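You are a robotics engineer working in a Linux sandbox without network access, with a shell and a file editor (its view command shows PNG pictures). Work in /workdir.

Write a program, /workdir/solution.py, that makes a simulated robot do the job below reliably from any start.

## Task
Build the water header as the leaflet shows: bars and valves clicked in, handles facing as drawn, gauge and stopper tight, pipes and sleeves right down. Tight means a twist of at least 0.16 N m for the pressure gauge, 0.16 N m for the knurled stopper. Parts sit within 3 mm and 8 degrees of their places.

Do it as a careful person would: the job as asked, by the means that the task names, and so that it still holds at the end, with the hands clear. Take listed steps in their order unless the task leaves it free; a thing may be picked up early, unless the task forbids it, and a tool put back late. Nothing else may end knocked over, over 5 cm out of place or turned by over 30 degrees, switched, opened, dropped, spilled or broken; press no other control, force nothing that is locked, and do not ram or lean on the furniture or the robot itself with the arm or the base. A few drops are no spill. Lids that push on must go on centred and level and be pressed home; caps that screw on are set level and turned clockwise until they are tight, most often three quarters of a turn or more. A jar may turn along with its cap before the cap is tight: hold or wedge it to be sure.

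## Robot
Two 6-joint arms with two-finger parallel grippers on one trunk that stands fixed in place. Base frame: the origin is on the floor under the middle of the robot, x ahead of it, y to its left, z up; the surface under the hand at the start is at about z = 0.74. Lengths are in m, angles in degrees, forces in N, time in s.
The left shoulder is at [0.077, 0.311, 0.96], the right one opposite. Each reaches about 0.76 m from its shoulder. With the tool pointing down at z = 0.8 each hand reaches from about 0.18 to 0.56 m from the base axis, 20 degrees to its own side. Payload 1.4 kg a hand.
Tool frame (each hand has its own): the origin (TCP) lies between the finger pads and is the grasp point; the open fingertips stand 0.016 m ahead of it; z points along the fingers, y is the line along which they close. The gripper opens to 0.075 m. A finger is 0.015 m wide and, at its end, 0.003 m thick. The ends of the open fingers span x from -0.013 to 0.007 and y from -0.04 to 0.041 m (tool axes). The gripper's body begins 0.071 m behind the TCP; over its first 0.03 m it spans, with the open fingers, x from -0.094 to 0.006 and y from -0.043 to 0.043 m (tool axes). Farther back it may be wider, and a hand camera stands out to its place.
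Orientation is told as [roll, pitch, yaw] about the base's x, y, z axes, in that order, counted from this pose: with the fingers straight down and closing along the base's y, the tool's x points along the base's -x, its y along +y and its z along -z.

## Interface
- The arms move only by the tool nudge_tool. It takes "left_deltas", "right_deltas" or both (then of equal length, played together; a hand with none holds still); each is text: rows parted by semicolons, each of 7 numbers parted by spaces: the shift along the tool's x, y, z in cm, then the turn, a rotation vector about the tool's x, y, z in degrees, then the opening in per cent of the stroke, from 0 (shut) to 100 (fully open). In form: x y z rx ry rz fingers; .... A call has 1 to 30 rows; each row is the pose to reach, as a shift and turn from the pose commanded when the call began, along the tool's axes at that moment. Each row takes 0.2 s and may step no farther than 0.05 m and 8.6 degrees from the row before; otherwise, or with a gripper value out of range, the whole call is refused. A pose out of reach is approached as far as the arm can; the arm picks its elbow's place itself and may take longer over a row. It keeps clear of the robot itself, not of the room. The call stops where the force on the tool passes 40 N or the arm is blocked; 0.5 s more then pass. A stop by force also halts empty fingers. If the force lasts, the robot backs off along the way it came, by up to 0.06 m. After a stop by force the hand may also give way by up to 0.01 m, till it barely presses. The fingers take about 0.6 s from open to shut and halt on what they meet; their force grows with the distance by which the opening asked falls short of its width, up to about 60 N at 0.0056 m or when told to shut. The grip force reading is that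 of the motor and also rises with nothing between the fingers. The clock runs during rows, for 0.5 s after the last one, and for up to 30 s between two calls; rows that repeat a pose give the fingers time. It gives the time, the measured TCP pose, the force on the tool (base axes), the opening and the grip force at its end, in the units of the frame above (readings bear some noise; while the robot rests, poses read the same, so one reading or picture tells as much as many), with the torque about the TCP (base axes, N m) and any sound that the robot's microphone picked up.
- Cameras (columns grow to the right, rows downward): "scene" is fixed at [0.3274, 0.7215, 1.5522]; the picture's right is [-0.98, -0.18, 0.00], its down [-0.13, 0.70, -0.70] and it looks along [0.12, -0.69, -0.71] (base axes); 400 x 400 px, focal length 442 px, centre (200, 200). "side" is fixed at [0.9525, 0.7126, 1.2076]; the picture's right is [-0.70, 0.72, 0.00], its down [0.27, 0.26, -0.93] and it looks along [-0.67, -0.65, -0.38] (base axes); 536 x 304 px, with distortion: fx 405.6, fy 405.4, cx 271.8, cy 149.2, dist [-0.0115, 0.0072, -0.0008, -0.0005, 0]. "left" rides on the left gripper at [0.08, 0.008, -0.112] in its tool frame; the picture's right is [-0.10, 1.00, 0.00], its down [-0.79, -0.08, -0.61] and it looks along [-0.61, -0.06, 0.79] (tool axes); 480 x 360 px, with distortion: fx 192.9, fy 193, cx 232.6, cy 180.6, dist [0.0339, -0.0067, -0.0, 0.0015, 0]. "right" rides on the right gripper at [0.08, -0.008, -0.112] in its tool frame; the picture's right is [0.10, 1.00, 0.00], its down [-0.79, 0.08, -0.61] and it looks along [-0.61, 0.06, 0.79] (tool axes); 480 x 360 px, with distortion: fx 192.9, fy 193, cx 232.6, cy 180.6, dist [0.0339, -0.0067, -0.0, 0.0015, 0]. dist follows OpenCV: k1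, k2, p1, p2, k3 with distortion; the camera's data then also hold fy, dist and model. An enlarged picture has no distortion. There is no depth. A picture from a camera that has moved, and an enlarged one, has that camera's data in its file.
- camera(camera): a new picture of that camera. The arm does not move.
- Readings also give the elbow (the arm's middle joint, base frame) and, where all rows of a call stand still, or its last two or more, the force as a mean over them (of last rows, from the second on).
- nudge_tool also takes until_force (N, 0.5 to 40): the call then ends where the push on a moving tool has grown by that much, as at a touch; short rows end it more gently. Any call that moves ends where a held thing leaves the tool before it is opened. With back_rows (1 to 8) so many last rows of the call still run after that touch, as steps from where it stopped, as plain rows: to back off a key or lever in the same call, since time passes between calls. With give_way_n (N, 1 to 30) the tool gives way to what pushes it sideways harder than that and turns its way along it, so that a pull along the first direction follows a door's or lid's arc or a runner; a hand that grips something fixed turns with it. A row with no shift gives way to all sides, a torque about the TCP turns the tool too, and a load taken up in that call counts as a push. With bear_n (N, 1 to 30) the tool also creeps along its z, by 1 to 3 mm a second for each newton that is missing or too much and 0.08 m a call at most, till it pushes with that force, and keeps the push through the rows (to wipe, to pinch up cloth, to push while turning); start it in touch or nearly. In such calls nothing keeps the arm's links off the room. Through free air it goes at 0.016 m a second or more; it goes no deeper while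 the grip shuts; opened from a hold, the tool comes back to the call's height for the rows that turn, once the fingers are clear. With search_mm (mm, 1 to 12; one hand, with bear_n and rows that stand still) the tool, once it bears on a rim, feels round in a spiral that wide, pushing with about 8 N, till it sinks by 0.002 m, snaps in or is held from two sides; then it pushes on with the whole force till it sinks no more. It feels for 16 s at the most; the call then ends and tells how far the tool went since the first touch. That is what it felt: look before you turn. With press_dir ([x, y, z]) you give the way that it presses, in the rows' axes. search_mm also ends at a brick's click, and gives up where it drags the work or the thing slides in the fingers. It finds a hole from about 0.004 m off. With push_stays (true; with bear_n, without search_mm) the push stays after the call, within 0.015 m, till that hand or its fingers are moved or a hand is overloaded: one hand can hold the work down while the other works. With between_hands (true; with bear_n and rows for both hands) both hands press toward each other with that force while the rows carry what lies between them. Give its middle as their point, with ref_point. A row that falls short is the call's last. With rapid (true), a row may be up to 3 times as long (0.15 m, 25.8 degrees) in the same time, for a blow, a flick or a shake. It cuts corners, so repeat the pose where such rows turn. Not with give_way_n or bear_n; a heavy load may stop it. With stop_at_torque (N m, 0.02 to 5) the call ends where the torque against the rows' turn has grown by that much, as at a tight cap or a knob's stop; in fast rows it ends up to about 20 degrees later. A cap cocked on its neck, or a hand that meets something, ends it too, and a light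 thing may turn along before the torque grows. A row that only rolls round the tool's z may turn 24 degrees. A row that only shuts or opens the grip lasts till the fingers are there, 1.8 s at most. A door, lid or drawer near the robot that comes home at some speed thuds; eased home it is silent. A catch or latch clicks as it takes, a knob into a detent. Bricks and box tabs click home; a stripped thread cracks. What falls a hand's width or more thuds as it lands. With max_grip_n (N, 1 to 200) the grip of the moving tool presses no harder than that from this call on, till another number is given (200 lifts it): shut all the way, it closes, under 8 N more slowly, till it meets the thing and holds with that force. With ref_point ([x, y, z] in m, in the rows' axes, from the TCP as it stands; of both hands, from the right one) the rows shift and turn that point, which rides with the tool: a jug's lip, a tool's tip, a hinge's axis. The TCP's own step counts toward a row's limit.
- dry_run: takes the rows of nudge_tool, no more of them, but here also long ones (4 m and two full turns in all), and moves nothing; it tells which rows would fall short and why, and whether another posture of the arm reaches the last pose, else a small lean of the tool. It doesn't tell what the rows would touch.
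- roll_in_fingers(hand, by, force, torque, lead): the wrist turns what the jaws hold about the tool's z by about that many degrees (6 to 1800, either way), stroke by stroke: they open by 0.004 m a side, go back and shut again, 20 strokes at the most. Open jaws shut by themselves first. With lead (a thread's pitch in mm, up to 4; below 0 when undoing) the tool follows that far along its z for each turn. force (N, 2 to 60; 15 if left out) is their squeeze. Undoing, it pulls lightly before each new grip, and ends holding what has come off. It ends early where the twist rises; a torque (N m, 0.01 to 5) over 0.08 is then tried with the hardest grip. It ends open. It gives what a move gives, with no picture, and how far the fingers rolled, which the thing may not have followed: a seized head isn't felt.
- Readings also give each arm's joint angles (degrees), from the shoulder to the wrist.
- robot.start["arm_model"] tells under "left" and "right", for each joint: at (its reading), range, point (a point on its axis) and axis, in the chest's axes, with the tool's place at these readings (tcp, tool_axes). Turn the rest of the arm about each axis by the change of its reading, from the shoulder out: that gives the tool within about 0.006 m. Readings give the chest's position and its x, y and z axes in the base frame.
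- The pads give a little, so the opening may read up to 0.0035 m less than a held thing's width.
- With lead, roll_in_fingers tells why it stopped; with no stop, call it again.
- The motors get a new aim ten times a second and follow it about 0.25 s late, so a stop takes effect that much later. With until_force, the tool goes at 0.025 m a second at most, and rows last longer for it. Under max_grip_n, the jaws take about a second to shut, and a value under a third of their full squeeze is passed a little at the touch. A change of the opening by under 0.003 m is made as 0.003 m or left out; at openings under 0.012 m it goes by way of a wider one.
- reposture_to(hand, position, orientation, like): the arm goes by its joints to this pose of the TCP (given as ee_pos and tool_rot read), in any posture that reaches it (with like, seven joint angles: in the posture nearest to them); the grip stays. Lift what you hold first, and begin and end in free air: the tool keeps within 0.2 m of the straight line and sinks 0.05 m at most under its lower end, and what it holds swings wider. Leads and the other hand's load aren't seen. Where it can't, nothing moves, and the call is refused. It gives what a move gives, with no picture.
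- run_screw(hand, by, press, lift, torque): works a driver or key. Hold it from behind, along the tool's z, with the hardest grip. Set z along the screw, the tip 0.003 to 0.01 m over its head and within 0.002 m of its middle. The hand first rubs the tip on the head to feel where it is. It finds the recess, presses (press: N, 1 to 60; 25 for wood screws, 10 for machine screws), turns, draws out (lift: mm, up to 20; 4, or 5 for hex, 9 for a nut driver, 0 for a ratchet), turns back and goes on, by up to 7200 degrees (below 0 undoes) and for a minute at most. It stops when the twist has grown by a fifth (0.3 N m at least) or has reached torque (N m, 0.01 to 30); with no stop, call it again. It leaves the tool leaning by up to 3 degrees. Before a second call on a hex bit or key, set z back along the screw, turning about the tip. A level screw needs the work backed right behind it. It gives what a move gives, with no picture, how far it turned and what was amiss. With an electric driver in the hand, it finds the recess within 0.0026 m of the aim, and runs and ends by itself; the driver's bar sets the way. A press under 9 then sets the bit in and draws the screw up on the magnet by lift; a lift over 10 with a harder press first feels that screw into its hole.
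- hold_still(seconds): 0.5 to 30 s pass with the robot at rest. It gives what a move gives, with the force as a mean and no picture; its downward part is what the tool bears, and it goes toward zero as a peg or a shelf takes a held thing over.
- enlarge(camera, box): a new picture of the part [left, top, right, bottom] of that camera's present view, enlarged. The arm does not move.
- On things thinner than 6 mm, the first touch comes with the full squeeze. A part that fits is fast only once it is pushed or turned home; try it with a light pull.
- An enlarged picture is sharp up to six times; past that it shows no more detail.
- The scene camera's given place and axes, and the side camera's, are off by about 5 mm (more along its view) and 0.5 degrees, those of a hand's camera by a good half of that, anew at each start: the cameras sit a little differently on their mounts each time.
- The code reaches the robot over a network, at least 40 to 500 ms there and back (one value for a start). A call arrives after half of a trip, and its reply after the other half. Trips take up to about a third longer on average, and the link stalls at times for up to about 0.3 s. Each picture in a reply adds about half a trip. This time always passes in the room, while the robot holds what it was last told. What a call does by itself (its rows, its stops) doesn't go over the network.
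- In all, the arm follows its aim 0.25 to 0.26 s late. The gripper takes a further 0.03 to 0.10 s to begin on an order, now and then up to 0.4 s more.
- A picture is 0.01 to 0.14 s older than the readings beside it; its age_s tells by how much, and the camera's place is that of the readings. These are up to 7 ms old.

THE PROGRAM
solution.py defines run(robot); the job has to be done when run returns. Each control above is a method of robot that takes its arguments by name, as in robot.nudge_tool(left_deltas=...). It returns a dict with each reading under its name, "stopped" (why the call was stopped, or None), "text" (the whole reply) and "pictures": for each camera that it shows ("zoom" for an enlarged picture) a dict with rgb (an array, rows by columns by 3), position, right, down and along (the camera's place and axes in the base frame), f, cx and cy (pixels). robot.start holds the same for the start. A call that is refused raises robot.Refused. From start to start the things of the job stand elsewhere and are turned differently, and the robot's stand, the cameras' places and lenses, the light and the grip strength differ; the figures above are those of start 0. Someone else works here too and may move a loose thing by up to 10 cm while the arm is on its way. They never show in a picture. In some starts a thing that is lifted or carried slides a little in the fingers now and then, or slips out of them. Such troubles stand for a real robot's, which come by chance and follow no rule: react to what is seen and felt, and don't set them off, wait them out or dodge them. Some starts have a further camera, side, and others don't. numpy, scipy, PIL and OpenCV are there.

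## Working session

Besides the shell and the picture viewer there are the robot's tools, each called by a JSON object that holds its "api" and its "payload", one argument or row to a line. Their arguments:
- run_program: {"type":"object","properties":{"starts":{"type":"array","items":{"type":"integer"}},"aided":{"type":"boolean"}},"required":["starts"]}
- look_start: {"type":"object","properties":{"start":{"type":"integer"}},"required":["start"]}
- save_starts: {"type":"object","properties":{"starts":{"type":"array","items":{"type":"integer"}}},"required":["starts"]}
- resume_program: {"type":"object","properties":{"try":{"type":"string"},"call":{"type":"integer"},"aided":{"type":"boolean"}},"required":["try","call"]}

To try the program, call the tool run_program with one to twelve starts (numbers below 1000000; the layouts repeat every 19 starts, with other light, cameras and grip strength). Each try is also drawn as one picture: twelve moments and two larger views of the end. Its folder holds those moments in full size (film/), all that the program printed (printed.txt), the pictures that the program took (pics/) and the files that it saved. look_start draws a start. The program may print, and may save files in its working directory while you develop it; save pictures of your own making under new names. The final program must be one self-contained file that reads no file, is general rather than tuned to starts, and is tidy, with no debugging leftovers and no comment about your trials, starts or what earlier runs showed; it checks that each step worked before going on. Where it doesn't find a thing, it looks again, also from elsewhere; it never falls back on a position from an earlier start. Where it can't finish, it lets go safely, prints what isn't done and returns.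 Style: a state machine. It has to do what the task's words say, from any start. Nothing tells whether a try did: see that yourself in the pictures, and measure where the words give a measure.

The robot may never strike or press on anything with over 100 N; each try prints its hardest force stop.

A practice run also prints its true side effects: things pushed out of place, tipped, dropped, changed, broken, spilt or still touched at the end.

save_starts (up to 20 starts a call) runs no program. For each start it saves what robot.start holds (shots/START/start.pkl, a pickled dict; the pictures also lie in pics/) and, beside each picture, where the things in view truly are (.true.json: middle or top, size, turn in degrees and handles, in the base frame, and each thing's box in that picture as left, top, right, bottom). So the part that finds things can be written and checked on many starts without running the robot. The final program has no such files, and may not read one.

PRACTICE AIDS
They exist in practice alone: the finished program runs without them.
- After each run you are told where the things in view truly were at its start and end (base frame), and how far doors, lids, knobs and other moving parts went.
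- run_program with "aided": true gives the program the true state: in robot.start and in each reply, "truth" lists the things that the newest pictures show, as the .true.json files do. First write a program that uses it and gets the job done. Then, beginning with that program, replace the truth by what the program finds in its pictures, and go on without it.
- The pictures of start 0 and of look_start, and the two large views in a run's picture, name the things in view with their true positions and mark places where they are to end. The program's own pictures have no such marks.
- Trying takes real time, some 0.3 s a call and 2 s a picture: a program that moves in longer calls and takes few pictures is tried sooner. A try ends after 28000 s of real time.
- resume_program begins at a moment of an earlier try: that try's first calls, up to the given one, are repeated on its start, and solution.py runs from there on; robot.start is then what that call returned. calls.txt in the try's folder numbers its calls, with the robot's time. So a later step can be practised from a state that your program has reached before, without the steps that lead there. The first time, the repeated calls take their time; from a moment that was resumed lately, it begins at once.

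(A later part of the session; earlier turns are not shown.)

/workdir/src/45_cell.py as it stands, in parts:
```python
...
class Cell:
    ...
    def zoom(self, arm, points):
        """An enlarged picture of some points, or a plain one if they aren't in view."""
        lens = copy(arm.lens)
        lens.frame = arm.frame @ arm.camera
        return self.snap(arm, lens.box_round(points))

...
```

View /workdir/tmp/m.png

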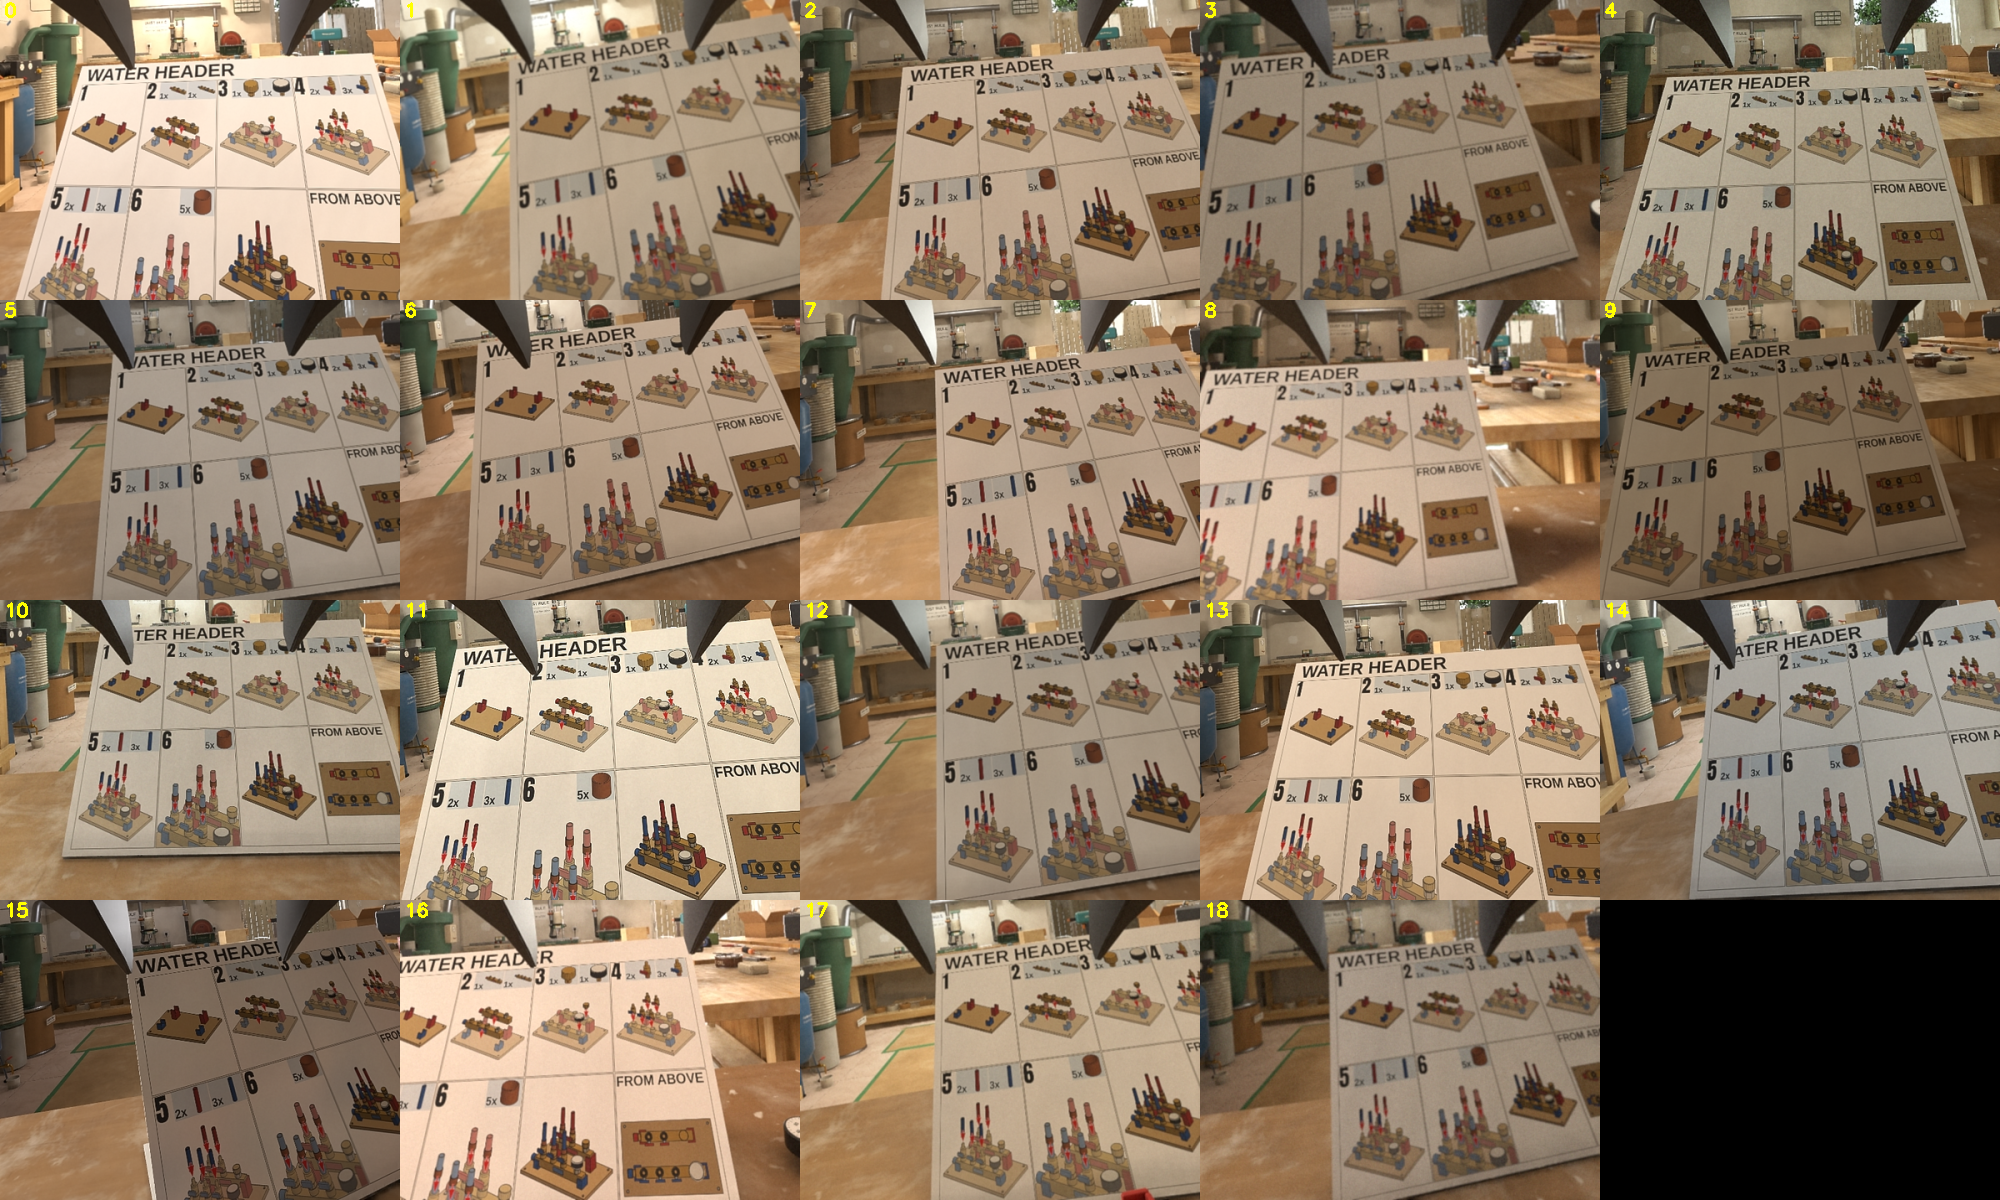

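{"api": "run_program", "payload": {
  "starts": [200,201,202,203,204,205,206,207,208,209,210,211]
}}

```text
start 200: the program ran to its end; ended at 2771 s after 1574 calls; force stops 0; side effects: none; picture: runs/052_start200/film.png
truly, at the start (base frame, m): blue pipe stub middle [0.477, 0.364, 0.796], turned -76.0 degrees; copper sleeve middle [0.469, -0.517, 0.748], turned 121.0 degrees; blue pipe stub middle [0.489, 0.315, 0.796], turned -76.0 degrees; copper sleeve middle [0.425, -0.42, 0.764], turned -90.0 degrees; blue pipe stub middle [0.5, 0.266, 0.796], turned -76.0 degrees; copper sleeve middle [0.425, -0.37, 0.764], turned -90.0 degrees; red pipe stub middle [0.512, 0.218, 0.796], turned -76.0 degrees; copper sleeve middle [0.425, -0.32, 0.764], turned -90.0 degrees; red pipe stub middle [0.524, 0.169, 0.796], turned -76.0 degrees; copper sleeve middle [0.425, -0.27, 0.764], turned -90.0 degrees; cold water bar middle [0.288, 0.153, 0.764], turned 4.0 degrees; blue handled valve middle [0.494, -0.27, 0.778], turned -90.0 degrees; blue handled valve middle [0.494, -0.32, 0.778], turned -90.0 degrees; blue handled valve middle [0.494, -0.37, 0.778], turned -90.0 degrees; hot water bar middle [0.427, 0.25, 0.777], turned -76.0 degrees; red handled valve middle [0.494, -0.42, 0.778], turned -90.0 degrees
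truly, at the end (base frame, m): blue pipe stub middle [0.46, 0.02, 0.878], turned 168.0 degrees; copper sleeve middle [0.552, -0.005, 0.867], turned -122.0 degrees; blue pipe stub middle [0.459, -0.08, 0.878], turned -133.0 degrees; copper sleeve middle [0.46, 0.02, 0.846], turned -33.0 degrees; blue pipe stub middle [0.459, -0.03, 0.878], turned -119.0 degrees; copper sleeve middle [0.46, -0.03, 0.846], turned -44.0 degrees; red pipe stub middle [0.552, -0.057, 0.898], turned -94.0 degrees; copper sleeve middle [0.46, -0.08, 0.846], turned 17.0 degrees; red pipe stub middle [0.553, -0.006, 0.899], turned 179.0 degrees; copper sleeve middle [0.552, -0.057, 0.866], turned -69.0 degrees; cold water bar middle [0.46, -0.052, 0.783], turned -90.0 degrees; blue handled valve middle [0.454, -0.03, 0.824], turned -90.0 degrees; blue handled valve middle [0.454, -0.08, 0.824], turned -89.0 degrees; blue handled valve middle [0.454, 0.02, 0.824], turned -90.0 degrees; hot water bar middle [0.552, -0.052, 0.803], turned -90.0 degrees; red handled valve middle [0.546, -0.005, 0.845], turned -91.0 degrees
setback: the hot bar has slipped from the hand
setback: the fingers didn't close on the cold bar as they should
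setback: the cold bar has slipped from the hand
setback: the red pipe has slid too far in the fingers
setback: the sleeve doesn't show where it should
the header is built

start 201: the program ran to its end; ended at 2178 s after 1415 calls; force stops 0; side effects: none; picture: runs/052_start201/film.png
truly, at the start (base frame, m): blue pipe stub middle [0.496, 0.514, 0.796], turned -83.0 degrees; copper sleeve middle [0.335, -0.356, 0.749], turned 165.0 degrees; blue pipe stub middle [0.502, 0.464, 0.796], turned -83.0 degrees; copper sleeve middle [0.348, -0.266, 0.764], turned -108.0 degrees; blue pipe stub middle [0.507, 0.415, 0.796], turned -83.0 degrees; copper sleeve middle [0.363, -0.219, 0.764], turned -108.0 degrees; red pipe stub middle [0.513, 0.365, 0.796], turned -83.0 degrees; copper sleeve middle [0.378, -0.171, 0.764], turned -108.0 degrees; red pipe stub middle [0.519, 0.315, 0.796], turned -83.0 degrees; copper sleeve middle [0.457, -0.101, 0.748], turned 101.0 degrees; cold water bar middle [0.277, 0.43, 0.754], turned 116.0 degrees; blue handled valve middle [0.459, -0.144, 0.778], turned -108.0 degrees; blue handled valve middle [0.444, -0.192, 0.778], turned -108.0 degrees; blue handled valve middle [0.429, -0.24, 0.778], turned -108.0 degrees; hot water bar middle [0.423, 0.468, 0.77], turned 107.0 degrees; red handled valve middle [0.413, -0.287, 0.778], turned -108.0 degrees
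truly, at the end (base frame, m): blue pipe stub middle [0.46, 0.12, 0.878], turned 166.0 degrees; copper sleeve middle [0.459, 0.07, 0.846], turned -122.0 degrees; blue pipe stub middle [0.459, 0.07, 0.878], turned -156.0 degrees; copper sleeve middle [0.553, 0.094, 0.866], turned -68.0 degrees; blue pipe stub middle [0.46, 0.168, 0.878], turned -121.0 degrees; copper sleeve middle [0.46, 0.168, 0.846], turned -64.0 degrees; red pipe stub middle [0.55, 0.145, 0.898], turned -93.0 degrees; copper sleeve middle [0.55, 0.145, 0.866], turned -64.0 degrees; red pipe stub middle [0.553, 0.095, 0.898], turned -70.0 degrees; copper sleeve middle [0.459, 0.119, 0.846], turned 51.0 degrees; cold water bar middle [0.46, 0.098, 0.783], turned -90.0 degrees; blue handled valve middle [0.454, 0.12, 0.824], turned -90.0 degrees; blue handled valve middle [0.454, 0.07, 0.824], turned -91.0 degrees; blue handled valve middle [0.454, 0.169, 0.824], turned -92.0 degrees; hot water bar middle [0.552, 0.098, 0.803], turned -90.0 degrees; red handled valve middle [0.546, 0.095, 0.844], turned -90.0 degrees
setback: the red valve has slid too far in the fingers
the header is built

start 202: the program ran to its end; ended at 1950 s after 1370 calls; force stops 0; side effects: none; picture: runs/052_start202/film.png
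truly, at the start (base frame, m): blue pipe stub middle [0.589, 0.41, 0.796], turned -106.0 degrees; copper sleeve middle [0.425, -0.37, 0.764], turned -90.0 degrees; blue pipe stub middle [0.575, 0.362, 0.796], turned -106.0 degrees; copper sleeve middle [0.425, -0.32, 0.764], turned -90.0 degrees; blue pipe stub middle [0.562, 0.314, 0.796], turned -106.0 degrees; copper sleeve middle [0.425, -0.27, 0.764], turned -90.0 degrees; red pipe stub middle [0.548, 0.266, 0.796], turned -106.0 degrees; copper sleeve middle [0.425, -0.22, 0.764], turned -90.0 degrees; red pipe stub middle [0.534, 0.218, 0.796], turned -106.0 degrees; copper sleeve middle [0.425, -0.17, 0.764], turned -90.0 degrees; cold water bar middle [0.368, 0.249, 0.77], turned -109.0 degrees; blue handled valve middle [0.498, -0.12, 0.774], turned -169.0 degrees; blue handled valve middle [0.494, -0.22, 0.778], turned -90.0 degrees; blue handled valve middle [0.494, -0.27, 0.778], turned -90.0 degrees; hot water bar middle [0.49, 0.336, 0.777], turned -106.0 degrees; red handled valve middle [0.494, -0.32, 0.778], turned -90.0 degrees
truly, at the end (base frame, m): blue pipe stub middle [0.46, 0.07, 0.878], turned 149.0 degrees; copper sleeve middle [0.553, 0.095, 0.867], turned -31.0 degrees; blue pipe stub middle [0.459, 0.12, 0.878], turned 161.0 degrees; copper sleeve middle [0.46, 0.12, 0.846], turned -49.0 degrees; blue pipe stub middle [0.46, 0.02, 0.878], turned -162.0 degrees; copper sleeve middle [0.552, 0.045, 0.866], turned -76.0 degrees; red pipe stub middle [0.553, 0.094, 0.899], turned -120.0 degrees; copper sleeve middle [0.46, 0.02, 0.846], turned -43.0 degrees; red pipe stub middle [0.552, 0.044, 0.898], turned -76.0 degrees; copper sleeve middle [0.459, 0.07, 0.846], turned -75.0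 degrees; cold water bar middle [0.46, 0.048, 0.783], turned -90.0 degrees; blue handled valve middle [0.454, 0.02, 0.824], turned -91.0 degrees; blue handled valve middle [0.454, 0.12, 0.824], turned -91.0 degrees; blue handled valve middle [0.454, 0.07, 0.824], turned -91.0 degrees; hot water bar middle [0.552, 0.048, 0.803], turned -90.0 degrees; red handled valve middle [0.547, 0.095, 0.845], turned -91.0 degrees
setback: the red valve has slipped from the hand
the header is built

start 203: the program ran to its end; ended at 1864 s after 1309 calls; force stops 0; side effects: none; picture: runs/052_start203/film.png
truly, at the start (base frame, m): blue pipe stub middle [0.521, 0.483, 0.796], turned -81.0 degrees; copper sleeve middle [0.401, -0.347, 0.764], turned -91.0 degrees; blue pipe stub middle [0.529, 0.433, 0.796], turned -81.0 degrees; copper sleeve middle [0.402, -0.297, 0.764], turned -91.0 degrees; blue pipe stub middle [0.537, 0.384, 0.796], turned -81.0 degrees; copper sleeve middle [0.403, -0.247, 0.764], turned -91.0 degrees; red pipe stub middle [0.545, 0.334, 0.796], turned -81.0 degrees; copper sleeve middle [0.403, -0.197, 0.764], turned -91.0 degrees; red pipe stub middle [0.553, 0.285, 0.796], turned -81.0 degrees; copper sleeve middle [0.419, -0.118, 0.763], turned -140.0 degrees; cold water bar middle [0.321, 0.38, 0.764], turned 65.0 degrees; blue handled valve middle [0.473, -0.149, 0.778], turned -91.0 degrees; blue handled valve middle [0.472, -0.199, 0.778], turned -91.0 degrees; blue handled valve middle [0.472, -0.249, 0.778], turned -91.0 degrees; hot water bar middle [0.438, 0.441, 0.77], turned -95.0 degrees; red handled valve middle [0.471, -0.299, 0.778], turned -91.0 degrees
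truly, at the end (base frame, m): blue pipe stub middle [0.459, 0.02, 0.878], turned -178.0 degrees; copper sleeve middle [0.46, 0.069, 0.846], turned -39.0 degrees; blue pipe stub middle [0.46, 0.12, 0.878], turned 178.0 degrees; copper sleeve middle [0.552, 0.044, 0.866], turned -77.0 degrees; blue pipe stub middle [0.459, 0.07, 0.878], turned -156.0 degrees; copper sleeve middle [0.46, 0.119, 0.846], turned -56.0 degrees; red pipe stub middle [0.552, 0.045, 0.898], turned -101.0 degrees; copper sleeve middle [0.459, 0.02, 0.846], turned -87.0 degrees; red pipe stub middle [0.553, 0.096, 0.898], turned -154.0 degrees; copper sleeve middle [0.553, 0.096, 0.866], turned -120.0 degrees; cold water bar middle [0.46, 0.048, 0.783], turned -90.0 degrees; blue handled valve middle [0.454, 0.12, 0.824], turned -91.0 degrees; blue handled valve middle [0.454, 0.07, 0.824], turned -91.0 degrees; blue handled valve middle [0.454, 0.02, 0.824], turned -90.0 degrees; hot water bar middle [0.552, 0.048, 0.803], turned -90.0 degrees; red handled valve middle [0.546, 0.095, 0.844], turned -90.0 degrees
the header is built

start 204: the program ran to its end; ended at 2138 s after 1420 calls; force stops 0; side effects: none; picture: runs/052_start204/film.png
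truly, at the start (base frame, m): blue pipe stub middle [0.526, 0.352, 0.796], turned -84.0 degrees; copper sleeve middle [0.342, -0.488, 0.748], turned 176.0 degrees; blue pipe stub middle [0.532, 0.302, 0.796], turned -84.0 degrees; copper sleeve middle [0.33, -0.401, 0.764], turned -89.0 degrees; blue pipe stub middle [0.538, 0.253, 0.796], turned -84.0 degrees; copper sleeve middle [0.329, -0.351, 0.764], turned -89.0 degrees; red pipe stub middle [0.543, 0.203, 0.796], turned -84.0 degrees; copper sleeve middle [0.328, -0.301, 0.764], turned -89.0 degrees; red pipe stub middle [0.549, 0.153, 0.796], turned -84.0 degrees; copper sleeve middle [0.347, -0.205, 0.749], turned 179.0 degrees; cold water bar middle [0.339, 0.316, 0.768], turned -178.0 degrees; blue handled valve middle [0.397, -0.251, 0.778], turned -89.0 degrees; blue handled valve middle [0.397, -0.301, 0.778], turned -89.0 degrees; blue handled valve middle [0.398, -0.351, 0.778], turned -89.0 degrees; hot water bar middle [0.457, 0.168, 0.77], turned -85.0 degrees; red handled valve middle [0.399, -0.401, 0.778], turned -89.0 degrees
truly, at the end (base frame, m): blue pipe stub middle [0.459, -0.08, 0.878], turned -160.0 degrees; copper sleeve middle [0.46, -0.029, 0.846], turned -67.0 degrees; blue pipe stub middle [0.46, -0.03, 0.878], turned -127.0 degrees; copper sleeve middle [0.552, -0.006, 0.866], turned 25.0 degrees; blue pipe stub middle [0.46, 0.02, 0.878], turned -52.0 degrees; copper sleeve middle [0.552, -0.056, 0.866], turned 1.0 degrees; red pipe stub middle [0.552, -0.056, 0.898], turned -101.0 degrees; copper sleeve middle [0.46, 0.019, 0.846], turned -3.0 degrees; red pipe stub middle [0.552, -0.005, 0.898], turned -125.0 degrees; copper sleeve middle [0.459, -0.08, 0.846], turned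 92.0 degrees; cold water bar middle [0.46, -0.052, 0.783], turned -90.0 degrees; blue handled valve middle [0.454, 0.02, 0.824], turned -89.0 degrees; blue handled valve middle [0.454, -0.08, 0.824], turned -91.0 degrees; blue handled valve middle [0.454, -0.03, 0.824], turned -90.0 degrees; hot water bar middle [0.552, -0.052, 0.803], turned -90.0 degrees; red handled valve middle [0.546, -0.005, 0.844], turned -90.0 degrees
setback: the blue valve has slipped from the hand
the header is built

start 205: the program ran to its end; ended at 2245 s after 1607 calls; force stops 0; side effects: none; picture: runs/052_start205/film.png
truly, at the start (base frame, m): blue pipe stub middle [0.554, 0.457, 0.796], turned -87.0 degrees; copper sleeve middle [0.288, -0.35, 0.764], turned -89.0 degrees; blue pipe stub middle [0.556, 0.407, 0.796], turned -87.0 degrees; copper sleeve middle [0.287, -0.3, 0.764], turned -89.0 degrees; blue pipe stub middle [0.559, 0.357, 0.796], turned -87.0 degrees; copper sleeve middle [0.286, -0.25, 0.764], turned -89.0 degrees; red pipe stub middle [0.562, 0.307, 0.796], turned -87.0 degrees; copper sleeve middle [0.285, -0.2, 0.764], turned -89.0 degrees; red pipe stub middle [0.564, 0.257, 0.796], turned -87.0 degrees; copper sleeve middle [0.284, -0.15, 0.764], turned -89.0 degrees; cold water bar middle [0.352, 0.342, 0.763], turned -62.0 degrees; blue handled valve middle [0.55, -0.124, 0.774], turned -168.0 degrees; blue handled valve middle [0.354, -0.199, 0.778], turned -89.0 degrees; blue handled valve middle [0.355, -0.249, 0.778], turned -89.0 degrees; hot water bar middle [0.519, 0.24, 0.77], turned 90.0 degrees; red handled valve middle [0.356, -0.299, 0.778], turned -89.0 degrees
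truly, at the end (base frame, m): blue pipe stub middle [0.459, 0.02, 0.878], turned -161.0 degrees; copper sleeve middle [0.553, 0.095, 0.866], turned -82.0 degrees; blue pipe stub middle [0.46, 0.119, 0.878], turned 158.0 degrees; copper sleeve middle [0.46, 0.071, 0.846], turned 32.0 degrees; blue pipe stub middle [0.459, 0.071, 0.878], turned -161.0 degrees; copper sleeve middle [0.459, 0.02, 0.846], turned -124.0 degrees; red pipe stub middle [0.552, 0.094, 0.898], turned -113.0 degrees; copper sleeve middle [0.459, 0.119, 0.846], turned -44.0 degrees; red pipe stub middle [0.551, 0.045, 0.898], turned -91.0 degrees; copper sleeve middle [0.551, 0.045, 0.866], turned -61.0 degrees; cold water bar middle [0.46, 0.048, 0.783], turned -90.0 degrees; blue handled valve middle [0.454, 0.12, 0.824], turned -90.0 degrees; blue handled valve middle [0.453, 0.02, 0.824], turned -90.0 degrees; blue handled valve middle [0.454, 0.07, 0.824], turned -90.0 degrees; hot water bar middle [0.552, 0.048, 0.803], turned -90.0 degrees; red handled valve middle [0.546, 0.095, 0.844], turned -91.0 degrees
setback: the hot bar has slid too far in the fingers
setback: the hot bar has slipped from the hand
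setback: the hot bar has slid too far in the fingers
setback: the cold bar has slid too far in the fingers
the header is built

start 206: the program did not end by itself; ended at 121 s after 74 calls; force stops 0; side effects: none; picture: runs/052_start206/film.png
truly, at the start (base frame, m): blue pipe stub middle [0.458, 0.509, 0.796], turned -67.0 degrees; copper sleeve middle [0.453, -0.357, 0.75], turned -13.0 degrees; blue pipe stub middle [0.477, 0.462, 0.796], turned -67.0 degrees; copper sleeve middle [0.425, -0.27, 0.764], turned -90.0 degrees; blue pipe stub middle [0.497, 0.416, 0.796], turned -67.0 degrees; copper sleeve middle [0.425, -0.22, 0.764], turned -90.0 degrees; red pipe stub middle [0.516, 0.37, 0.796], turned -67.0 degrees; copper sleeve middle [0.425, -0.17, 0.764], turned -90.0 degrees; red pipe stub middle [0.535, 0.324, 0.796], turned -67.0 degrees; copper sleeve middle [0.448, -0.096, 0.764], turned 161.0 degrees; cold water bar middle [0.286, 0.356, 0.761], turned -80.0 degrees; blue handled valve middle [0.494, -0.12, 0.778], turned -90.0 degrees; blue handled valve middle [0.494, -0.17, 0.778], turned -90.0 degrees; blue handled valve middle [0.494, -0.22, 0.778], turned -90.0 degrees; hot water bar middle [0.41, 0.483, 0.77], turned 126.0 degrees; red handled valve middle [0.494, -0.27, 0.778], turned -90.0 degrees
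truly, at the end (base frame, m): blue pipe stub middle [0.458, 0.509, 0.796], turned -67.0 degrees; copper sleeve middle [0.453, -0.357, 0.75], turned -13.0 degrees; blue pipe stub middle [0.477, 0.462, 0.796], turned -67.0 degrees; copper sleeve middle [0.425, -0.27, 0.764], turned -90.0 degrees; blue pipe stub middle [0.497, 0.416, 0.796], turned -67.0 degrees; copper sleeve middle [0.425, -0.22, 0.764], turned -90.0 degrees; red pipe stub middle [0.516, 0.37, 0.796], turned -67.0 degrees; copper sleeve middle [0.425, -0.17, 0.764], turned -90.0 degrees; red pipe stub middle [0.535, 0.324, 0.796], turned -67.0 degrees; copper sleeve middle [0.448, -0.096, 0.764], turned 161.0 degrees; cold water bar middle [0.286, 0.356, 0.761], turned -80.0 degrees; blue handled valve middle [0.494, -0.12, 0.778], turned -90.0 degrees; blue handled valve middle [0.494, -0.17, 0.778], turned -90.0 degrees; blue handled valve middle [0.494, -0.22, 0.778], turned -90.0 degrees; hot water bar middle [0.41, 0.483, 0.77], turned 126.0 degrees; red handled valve middle [0.494, -0.27, 0.778], turned -90.0 degrees

start 207: the program did not end by itself; ended at 110 s after 70 calls; force stops 0; side effects: none; picture: runs/052_start207/film.png
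truly, at the start (base frame, m): blue pipe stub middle [0.523, 0.539, 0.796], turned -82.0 degrees; copper sleeve middle [0.389, -0.329, 0.764], turned -91.0 degrees; blue pipe stub middle [0.53, 0.49, 0.796], turned -82.0 degrees; copper sleeve middle [0.391, -0.279, 0.764], turned -91.0 degrees; blue pipe stub middle [0.537, 0.44, 0.796], turned -82.0 degrees; copper sleeve middle [0.392, -0.229, 0.764], turned -91.0 degrees; red pipe stub middle [0.543, 0.391, 0.796], turned -82.0 degrees; copper sleeve middle [0.393, -0.179, 0.764], turned -91.0 degrees; red pipe stub middle [0.55, 0.341, 0.796], turned -82.0 degrees; copper sleeve middle [0.394, -0.129, 0.764], turned -91.0 degrees; cold water bar middle [0.389, 0.289, 0.77], turned 75.0 degrees; blue handled valve middle [0.463, -0.13, 0.778], turned -91.0 degrees; blue handled valve middle [0.462, -0.18, 0.778], turned -91.0 degrees; blue handled valve middle [0.461, -0.23, 0.778], turned -91.0 degrees; hot water bar middle [0.462, 0.431, 0.777], turned -82.0 degrees; red handled valve middle [0.46, -0.28, 0.778], turned -91.0 degrees
truly, at the end (base frame, m): blue pipe stub middle [0.523, 0.539, 0.796], turned -82.0 degrees; copper sleeve middle [0.389, -0.329, 0.764], turned -91.0 degrees; blue pipe stub middle [0.53, 0.49, 0.796], turned -82.0 degrees; copper sleeve middle [0.391, -0.279, 0.764], turned -91.0 degrees; blue pipe stub middle [0.537, 0.44, 0.796], turned -82.0 degrees; copper sleeve middle [0.392, -0.229, 0.764], turned -91.0 degrees; red pipe stub middle [0.543, 0.391, 0.796], turned -82.0 degrees; copper sleeve middle [0.393, -0.179, 0.764], turned -91.0 degrees; red pipe stub middle [0.55, 0.341, 0.796], turned -82.0 degrees; copper sleeve middle [0.394, -0.129, 0.764], turned -91.0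 degrees; cold water bar middle [0.389, 0.289, 0.77], turned 75.0 degrees; blue handled valve middle [0.463, -0.13, 0.778], turned -91.0 degrees; blue handled valve middle [0.462, -0.18, 0.778], turned -91.0 degrees; blue handled valve middle [0.461, -0.23, 0.778], turned -91.0 degrees; hot water bar middle [0.462, 0.431, 0.777], turned -82.0 degrees; red handled valve middle [0.46, -0.28, 0.778], turned -91.0 degrees

start 208: the program ran to its end; ended at 2262 s after 1339 calls; force stops 0; side effects: none; picture: runs/052_start208/film.png
truly, at the start (base frame, m): blue pipe stub middle [0.557, 0.457, 0.796], turned -87.0 degrees; copper sleeve middle [0.445, -0.4, 0.748], turned -102.0 degrees; blue pipe stub middle [0.56, 0.407, 0.796], turned -87.0 degrees; copper sleeve middle [0.431, -0.311, 0.764], turned -90.0 degrees; blue pipe stub middle [0.563, 0.357, 0.796], turned -87.0 degrees; copper sleeve middle [0.431, -0.261, 0.764], turned -90.0 degrees; red pipe stub middle [0.566, 0.307, 0.796], turned -87.0 degrees; copper sleeve middle [0.431, -0.211, 0.764], turned -90.0 degrees; red pipe stub middle [0.568, 0.257, 0.796], turned -87.0 degrees; copper sleeve middle [0.43, -0.161, 0.764], turned -90.0 degrees; cold water bar middle [0.398, 0.268, 0.77], turned -73.0 degrees; blue handled valve middle [0.499, -0.161, 0.778], turned -90.0 degrees; blue handled valve middle [0.5, -0.211, 0.778], turned -90.0 degrees; blue handled valve middle [0.5, -0.261, 0.778], turned -90.0 degrees; hot water bar middle [0.49, 0.4, 0.77], turned -84.0 degrees; red handled valve middle [0.5, -0.311, 0.778], turned -90.0 degrees
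truly, at the end (base frame, m): blue pipe stub middle [0.459, 0.07, 0.878], turned -158.0 degrees; copper sleeve middle [0.459, 0.07, 0.846], turned 28.0 degrees; blue pipe stub middle [0.46, 0.12, 0.878], turned 170.0 degrees; copper sleeve middle [0.552, 0.046, 0.866], turned -73.0 degrees; blue pipe stub middle [0.46, 0.021, 0.879], turned -147.0 degrees; copper sleeve middle [0.46, 0.12, 0.846], turned -44.0 degrees; red pipe stub middle [0.552, 0.045, 0.898], turned -103.0 degrees; copper sleeve middle [0.46, 0.022, 0.847], turned -58.0 degrees; red pipe stub middle [0.551, 0.094, 0.898], turned -132.0 degrees; copper sleeve middle [0.552, 0.094, 0.866], turned -60.0 degrees; cold water bar middle [0.46, 0.048, 0.783], turned -90.0 degrees; blue handled valve middle [0.454, 0.12, 0.824], turned -91.0 degrees; blue handled valve middle [0.454, 0.07, 0.824], turned -91.0 degrees; blue handled valve middle [0.454, 0.02, 0.825], turned -90.0 degrees; hot water bar middle [0.552, 0.048, 0.803], turned -90.0 degrees; red handled valve middle [0.546, 0.095, 0.844], turned -90.0 degrees
the header is built

start 209: the program ran to its end; ended at 1945 s after 1343 calls; force stops 0; side effects: none; picture: runs/052_start209/film.png
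truly, at the start (base frame, m): blue pipe stub middle [0.454, 0.39, 0.796], turned -82.0 degrees; copper sleeve middle [0.349, -0.457, 0.764], turned -96.0 degrees; blue pipe stub middle [0.461, 0.34, 0.796], turned -82.0 degrees; copper sleeve middle [0.354, -0.407, 0.764], turned -96.0 degrees; blue pipe stub middle [0.468, 0.291, 0.796], turned -82.0 degrees; copper sleeve middle [0.359, -0.358, 0.764], turned -96.0 degrees; red pipe stub middle [0.475, 0.241, 0.796], turned -82.0 degrees; copper sleeve middle [0.364, -0.308, 0.764], turned -96.0 degrees; red pipe stub middle [0.482, 0.192, 0.796], turned -82.0 degrees; copper sleeve middle [0.369, -0.258, 0.764], turned -96.0 degrees; cold water bar middle [0.235, 0.232, 0.763], turned 138.0 degrees; blue handled valve middle [0.488, -0.188, 0.76], turned -3.0 degrees; blue handled valve middle [0.433, -0.315, 0.778], turned -96.0 degrees; blue handled valve middle [0.428, -0.364, 0.778], turned -96.0 degrees; hot water bar middle [0.404, 0.194, 0.77], turned -66.0 degrees; red handled valve middle [0.423, -0.414, 0.778], turned -96.0 degrees
truly, at the end (base frame, m): blue pipe stub middle [0.46, 0.07, 0.878], turned 174.0 degrees; copper sleeve middle [0.459, -0.03, 0.846], turned -22.0 degrees; blue pipe stub middle [0.46, 0.02, 0.878], turned -117.0 degrees; copper sleeve middle [0.552, 0.045, 0.866], turned -16.0 degrees; blue pipe stub middle [0.459, -0.03, 0.878], turned -84.0 degrees; copper sleeve middle [0.46, 0.07, 0.846], turned -43.0 degrees; red pipe stub middle [0.552, 0.045, 0.898], turned -114.0 degrees; copper sleeve middle [0.459, 0.02, 0.846], turned -58.0 degrees; red pipe stub middle [0.552, -0.006, 0.898], turned -86.0 degrees; copper sleeve middle [0.552, -0.006, 0.866], turned -67.0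 degrees; cold water bar middle [0.46, -0.002, 0.783], turned -90.0 degrees; blue handled valve middle [0.454, -0.03, 0.824], turned -90.0 degrees; blue handled valve middle [0.454, 0.07, 0.824], turned -89.0 degrees; blue handled valve middle [0.454, 0.02, 0.824], turned -92.0 degrees; hot water bar middle [0.552, -0.002, 0.803], turned -90.0 degrees; red handled valve middle [0.546, 0.045, 0.844], turned -91.0 degrees
the header is built

start 210: the program ran to its end; ended at 1950 s after 1349 calls; force stops 0; side effects: none; picture: runs/052_start210/film.png
truly, at the start (base frame, m): blue pipe stub middle [0.575, 0.45, 0.796], turned -90.0 degrees; copper sleeve middle [0.444, -0.407, 0.749], turned -28.0 degrees; blue pipe stub middle [0.575, 0.4, 0.796], turned -90.0 degrees; copper sleeve middle [0.425, -0.32, 0.764], turned -90.0 degrees; blue pipe stub middle [0.575, 0.35, 0.796], turned -90.0 degrees; copper sleeve middle [0.425, -0.27, 0.764], turned -90.0 degrees; red pipe stub middle [0.575, 0.3, 0.796], turned -90.0 degrees; copper sleeve middle [0.425, -0.22, 0.764], turned -90.0 degrees; red pipe stub middle [0.575, 0.25, 0.796], turned -90.0 degrees; copper sleeve middle [0.468, -0.128, 0.748], turned 88.0 degrees; cold water bar middle [0.352, 0.253, 0.754], turned 113.0 degrees; blue handled valve middle [0.494, -0.17, 0.778], turned -90.0 degrees; blue handled valve middle [0.494, -0.22, 0.778], turned -90.0 degrees; blue handled valve middle [0.494, -0.27, 0.778], turned -90.0 degrees; hot water bar middle [0.497, 0.173, 0.768], turned 105.0 degrees; red handled valve middle [0.494, -0.32, 0.778], turned -90.0 degrees
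truly, at the end (base frame, m): blue pipe stub middle [0.46, 0.12, 0.878], turned -91.0 degrees; copper sleeve middle [0.459, 0.021, 0.846], turned 100.0 degrees; blue pipe stub middle [0.46, 0.07, 0.878], turned 154.0 degrees; copper sleeve middle [0.553, 0.045, 0.866], turned -49.0 degrees; blue pipe stub middle [0.459, 0.02, 0.878], turned -163.0 degrees; copper sleeve middle [0.552, 0.095, 0.866], turned -44.0 degrees; red pipe stub middle [0.552, 0.094, 0.898], turned -104.0 degrees; copper sleeve middle [0.46, 0.121, 0.846], turned -58.0 degrees; red pipe stub middle [0.552, 0.045, 0.898], turned -91.0 degrees; copper sleeve middle [0.46, 0.07, 0.846], turned 30.0 degrees; cold water bar middle [0.46, 0.048, 0.783], turned -90.0 degrees; blue handled valve middle [0.454, 0.02, 0.824], turned -90.0 degrees; blue handled valve middle [0.454, 0.12, 0.824], turned -91.0 degrees; blue handled valve middle [0.454, 0.07, 0.824], turned -90.0 degrees; hot water bar middle [0.552, 0.048, 0.803], turned -90.0 degrees; red handled valve middle [0.546, 0.095, 0.844], turned -90.0 degrees
the header is built

start 211: the program ran to its end; ended at 2164 s after 1332 calls; force stops 0; side effects: none; picture: runs/052_start211/film.png
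truly, at the start (base frame, m): blue pipe stub middle [0.605, 0.375, 0.796], turned -108.0 degrees; copper sleeve middle [0.439, -0.449, 0.764], turned -89.0 degrees; blue pipe stub middle [0.589, 0.327, 0.796], turned -108.0 degrees; copper sleeve middle [0.438, -0.399, 0.764], turned -89.0 degrees; blue pipe stub middle [0.574, 0.28, 0.796], turned -108.0 degrees; copper sleeve middle [0.437, -0.349, 0.764], turned -89.0 degrees; red pipe stub middle [0.558, 0.232, 0.796], turned -108.0 degrees; copper sleeve middle [0.435, -0.299, 0.764], turned -89.0 degrees; red pipe stub middle [0.543, 0.184, 0.796], turned -108.0 degrees; copper sleeve middle [0.434, -0.249, 0.764], turned -89.0 degrees; cold water bar middle [0.33, 0.308, 0.763], turned -58.0 degrees; blue handled valve middle [0.542, -0.174, 0.774], turned -162.0 degrees; blue handled valve middle [0.504, -0.297, 0.778], turned -89.0 degrees; blue handled valve middle [0.506, -0.347, 0.778], turned -89.0 degrees; hot water bar middle [0.503, 0.304, 0.777], turned -108.0 degrees; red handled valve middle [0.507, -0.397, 0.778], turned -89.0 degrees
truly, at the end (base frame, m): blue pipe stub middle [0.46, 0.021, 0.878], turned -90.0 degrees; copper sleeve middle [0.46, -0.031, 0.846], turned -33.0 degrees; blue pipe stub middle [0.46, 0.069, 0.878], turned -124.0 degrees; copper sleeve middle [0.551, 0.045, 0.866], turned -37.0 degrees; blue pipe stub middle [0.46, -0.03, 0.878], turned -112.0 degrees; copper sleeve middle [0.553, -0.005, 0.866], turned -48.0 degrees; red pipe stub middle [0.551, 0.045, 0.898], turned -124.0 degrees; copper sleeve middle [0.46, 0.021, 0.846], turned -29.0 degrees; red pipe stub middle [0.553, -0.005, 0.898], turned -115.0 degrees; copper sleeve middle [0.46, 0.069, 0.846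], turned -64.0 degrees; cold water bar middle [0.46, -0.002, 0.783], turned -90.0 degrees; blue handled valve middle [0.454, 0.02, 0.824], turned -91.0 degrees; blue handled valve middle [0.454, 0.07, 0.824], turned -90.0 degrees; blue handled valve middle [0.454, -0.03, 0.824], turned -92.0 degrees; hot water bar middle [0.552, -0.002, 0.803], turned -90.0 degrees; red handled valve middle [0.546, 0.045, 0.844], turned -90.0 degrees
the header is built
```

```bash
cd /workdir; for s in 206 207; do echo == $s; ls -la --time-style=full-iso runs/052_start$s | head -12; cat runs/052_start$s/printed.txt | tail; tail -5 runs/052_start$s/calls.txt; ls -lt --time-style=full-iso runs/052_start$s/pics | head -4; done; for s in 200 201 202 203 204 205 208 209 210 211; do echo $s $(stat -c '%y' runs/052_start$s/solution.py | cut -c12-19) $(stat -c '%y' runs/052_start$s/calls.txt | cut -c12-19) ; done; free -m; nproc; cat /sys/fs/cgroup/memory.max /sys/fs/cgroup/memory.events /sys/fs/cgroup/memory.peak 2>/dev/null; dmesg 2>/dev/null | tail -5
```

```text
== 206
total 1436
drwxr-xr-x   4 agent agent    4096 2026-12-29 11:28:02.229161718 +0000 .
drwxr-xr-x 138 agent agent    4096 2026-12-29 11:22:11.893146941 +0000 ..
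-rw-r--r--   1 agent agent    1435 1970-01-01 00:00:00.000000000 +0000 calls.txt
drwxr-xr-x   2 agent agent    4096 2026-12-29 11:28:01.325161680 +0000 film
-rw-r--r--   1 agent agent 1291124 1970-01-01 00:00:00.000000000 +0000 film.png
drwxr-xr-x   2 agent agent    4096 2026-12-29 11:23:32.842493920 +0000 pics
-rw-r--r--   1 agent agent       0 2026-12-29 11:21:41.817897179 +0000 printed.txt
-rw-r--r--   1 agent agent  152231 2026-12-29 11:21:41.248104882 +0000 solution.py
70 113.0 s nudge_tool
71 113.4 s camera
72 114.9 s hold_still
73 115.3 s camera
74 121.0 s nudge_tool
total 9148
-rw-r--r-- 1 agent agent    274 1970-01-01 00:00:00.000000000 +0000 000_left.json
-rw-r--r-- 1 agent agent 274923 1970-01-01 00:00:00.000000000 +0000 000_left.png
-rw-r--r-- 1 agent agent    271 1970-01-01 00:00:00.000000000 +0000 000_right.json
== 207
total 1512
drwxr-xr-x   4 agent agent    4096 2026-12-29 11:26:30.217157837 +0000 .
drwxr-xr-x 138 agent agent    4096 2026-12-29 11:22:11.893146941 +0000 ..
-rw-r--r--   1 agent agent    1351 1970-01-01 00:00:00.000000000 +0000 calls.txt
drwxr-xr-x   2 agent agent    4096 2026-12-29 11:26:29.389157802 +0000 film
-rw-r--r--   1 agent agent 1368308 1970-01-01 00:00:00.000000000 +0000 film.png
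drwxr-xr-x   2 agent agent    4096 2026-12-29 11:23:05.171937428 +0000 pics
-rw-r--r--   1 agent agent       0 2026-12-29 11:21:23.051255816 +0000 printed.txt
-rw-r--r--   1 agent agent  152231 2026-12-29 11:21:22.753716533 +0000 solution.py
66 100.2 s hold_still
67 100.5 s camera
68 103.4 s nudge_tool
69 103.7 s camera
70 109.5 s nudge_tool
total 8628
-rw-r--r-- 1 agent agent    274 1970-01-01 00:00:00.000000000 +0000 000_left.json
-rw-r--r-- 1 agent agent 259002 1970-01-01 00:00:00.000000000 +0000 000_left.png
-rw-r--r-- 1 agent agent    275 1970-01-01 00:00:00.000000000 +0000 000_right.json
200 11:21:21 00:00:00
201 11:22:09 00:00:00
202 11:21:41 00:00:00
203 11:21:22 00:00:00
204 11:21:41 00:00:00
205 11:22:09 00:00:00
208 11:21:22 00:00:00
209 11:21:42 00:00:00
210 11:22:11 00:00:00
211 11:22:11 00:00:00
               total        used        free      shared  buff/cache   available
Mem:            3984         396        3510          13         360        3588
Swap:              0           0           0
2
```

```bash
cd /workdir; python - <<'E'
import cv2,glob
f=sorted(glob.glob('/workdir/runs/052_start203/pics/*zoom.png'))[:400:80]; print([cv2.imread(x).shape for x in f])
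E
cat exp/t_mock.py; grep -n "self.score\|finder.score\|blurred" src/*.py
```

```text
[(358, 480, 3), (358, 480, 3), (358, 480, 3), (358, 480, 3), (358, 480, 3)]
"""offline smoke test of the state machine: ideal arms, no vision"""
src=open('/workdir/exp/t_plan.py').read(); exec(src[:src.index('def job(n)')]); with_debug(); os.chdir('/workdir/tmp')
checkpoint=lambda *a:None
class Mock:
    class Refused(Exception): pass
    def __init__(s,start):
        s.q={h:Arm(h,start).q for h in HANDS}; s.cmd={h:tool_frame(h,s.q[h]) for h in HANDS}; s.w={h:.075 for h in HANDS}; s.t=0; s.start=with_pics(s.reply()); s.strokes=0
    def reply(s,text=''):
        r={'stopped':None,'text':text,'time_s':s.t}
        for h in HANDS:
            q=s.q[h]; T=tool_frame(h,q); side=-1 if h=='left' else 1
            r[h+'_joint angles']=np.insert(q/DEG*[side,1,1,1,side,side]+[0,0,0,0,90,0],2,0); r[h+'_ee_pos']=T[:3,3]
            r[h+'_tool_rot']=Rotation.from_matrix(T[:3,:3]@DOWN).as_euler('xyz',degrees=True); r[h+'_gripper_width']=s.w[h]; r[h+'_ft_force']=[0,0,0]
            r[h+'_torque']=[0,0,.1+.3*(getattr(s,'strokes',0)%8>5 and J.state is State.FASTEN)]
        return r
    def nudge_tool(s,left_deltas=None,right_deltas=None,**k):
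        h='left' if left_deltas else 'right'; rows=np.array([r.split() for r in (left_deltas or right_deltas).split(';')],float); T0=s.cmd[h]; s.t+=.2*len(rows)+.7
        assert np.isfinite(rows).all() and len(rows)<=30
        for r in rows:
            s.cmd[h]=T0@pose(r[:3]/100,turn(r[3:6]*DEG)); a=joint_angles(h,s.cmd[h]); s.q[h]=np.clip(s.q[h],a-DRAG,a+DRAG)
        if rows[-1,6]==0 and s.w[h]>J.move.width and J.state is State.FASTEN: s.strokes+=1
        s.w[h]=rows[-1,6]*.00075 or J.move.width-.0015
        return s.reply('heard: snap' if J.state is State.FASTEN else '')
    def reposture_to(s,hand,**k): s.cmd[hand]=tool_frame(hand,s.q[hand]); return s.reply()
def ffit(s,views,*a,**k):
    for b in s.things: b.support,b.seen=(.8,.2) if RNG.random()>FAIL else (.1,.2)
    if s.state is State.ENTER and s.seat.depth(s.move.part)>-.004 and s.seat.depth(s.move.part)<.012: s.move.part.frame=s.seat.target(s.move.part,.005)
    if s.state is State.CHECK: s.seat.part.frame=s.seat.target(s.seat.part,s.seat.fitting.depth)
Hands.has_slid=lambda *a:False; Cell.fit=ffit; Cell.snap=lambda s,a,b=None:None; Cell.zoom=lambda s,a,p:np.vstack(p).mean()
def ffind(s,views,region):
    for b in ALL:
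        if b not in s.things: s.things.append(b)
Chart.find_parts=ffind
def fsurvey(s):
    for a in s.arms: s.park(a)
    return State.CHOOSE
Job.on_survey=fsurvey
FAIL=float(os.environ.get('FAIL',0)); out=[]; log=lambda *a:out.append(' '.join(map(str,a)))
for n in map(int,sys.argv[1:]):
    c=scene(n); m=Mock(c.robot.start); J=Job(m); J.things=c.things; J.board=c.board; J.seats=leaflet(c.board); J.state=State.CHOOSE; ALL=list(J.things); t0=time.time(); out.clear()
    for b in J.things[7:]: b.cov=doubt(1,1,1,1); b.quality=.5
    try:
        while J.state is not State.DONE: J.step()
    except Exception: print(traceback.format_exc(),'\n'.join(out[-5:]))
    open('mock%d.txt'%n,'w').write('\n'.join(out))
    print(n,'done',sum(s.done for s in J.seats),'setbacks',J.setbacks,'sim %.0f real %.0f'%(m.t,time.time()-t0),flush=True)
src/30_vision.py:23:        self.tint, self.blurred, self.hidden = np.zeros(3), {}, None
src/30_vision.py:79:        if blur not in self.blurred:
src/30_vision.py:80:            self.blurred[blur] = cv2.GaussianBlur(self.rgb, (0, 0), blur)
src/30_vision.py:81:        return cv2.remap(self.blurred[blur], pixels.astype(np.float32), None, cv2.INTER_LINEAR,
src/35_finder.py:84:        total, weight = self.score(pose(points), (0 * Z[None], Z[None], np.array([material]), 1))
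src/35_finder.py:116:            total = self.score(tries, shape.swatches)[0]
src/50_chart.py:73:            body.merit = body.quality = finder.score(body.frame[None], body.shape.swatches)[0][0] * body.support
```

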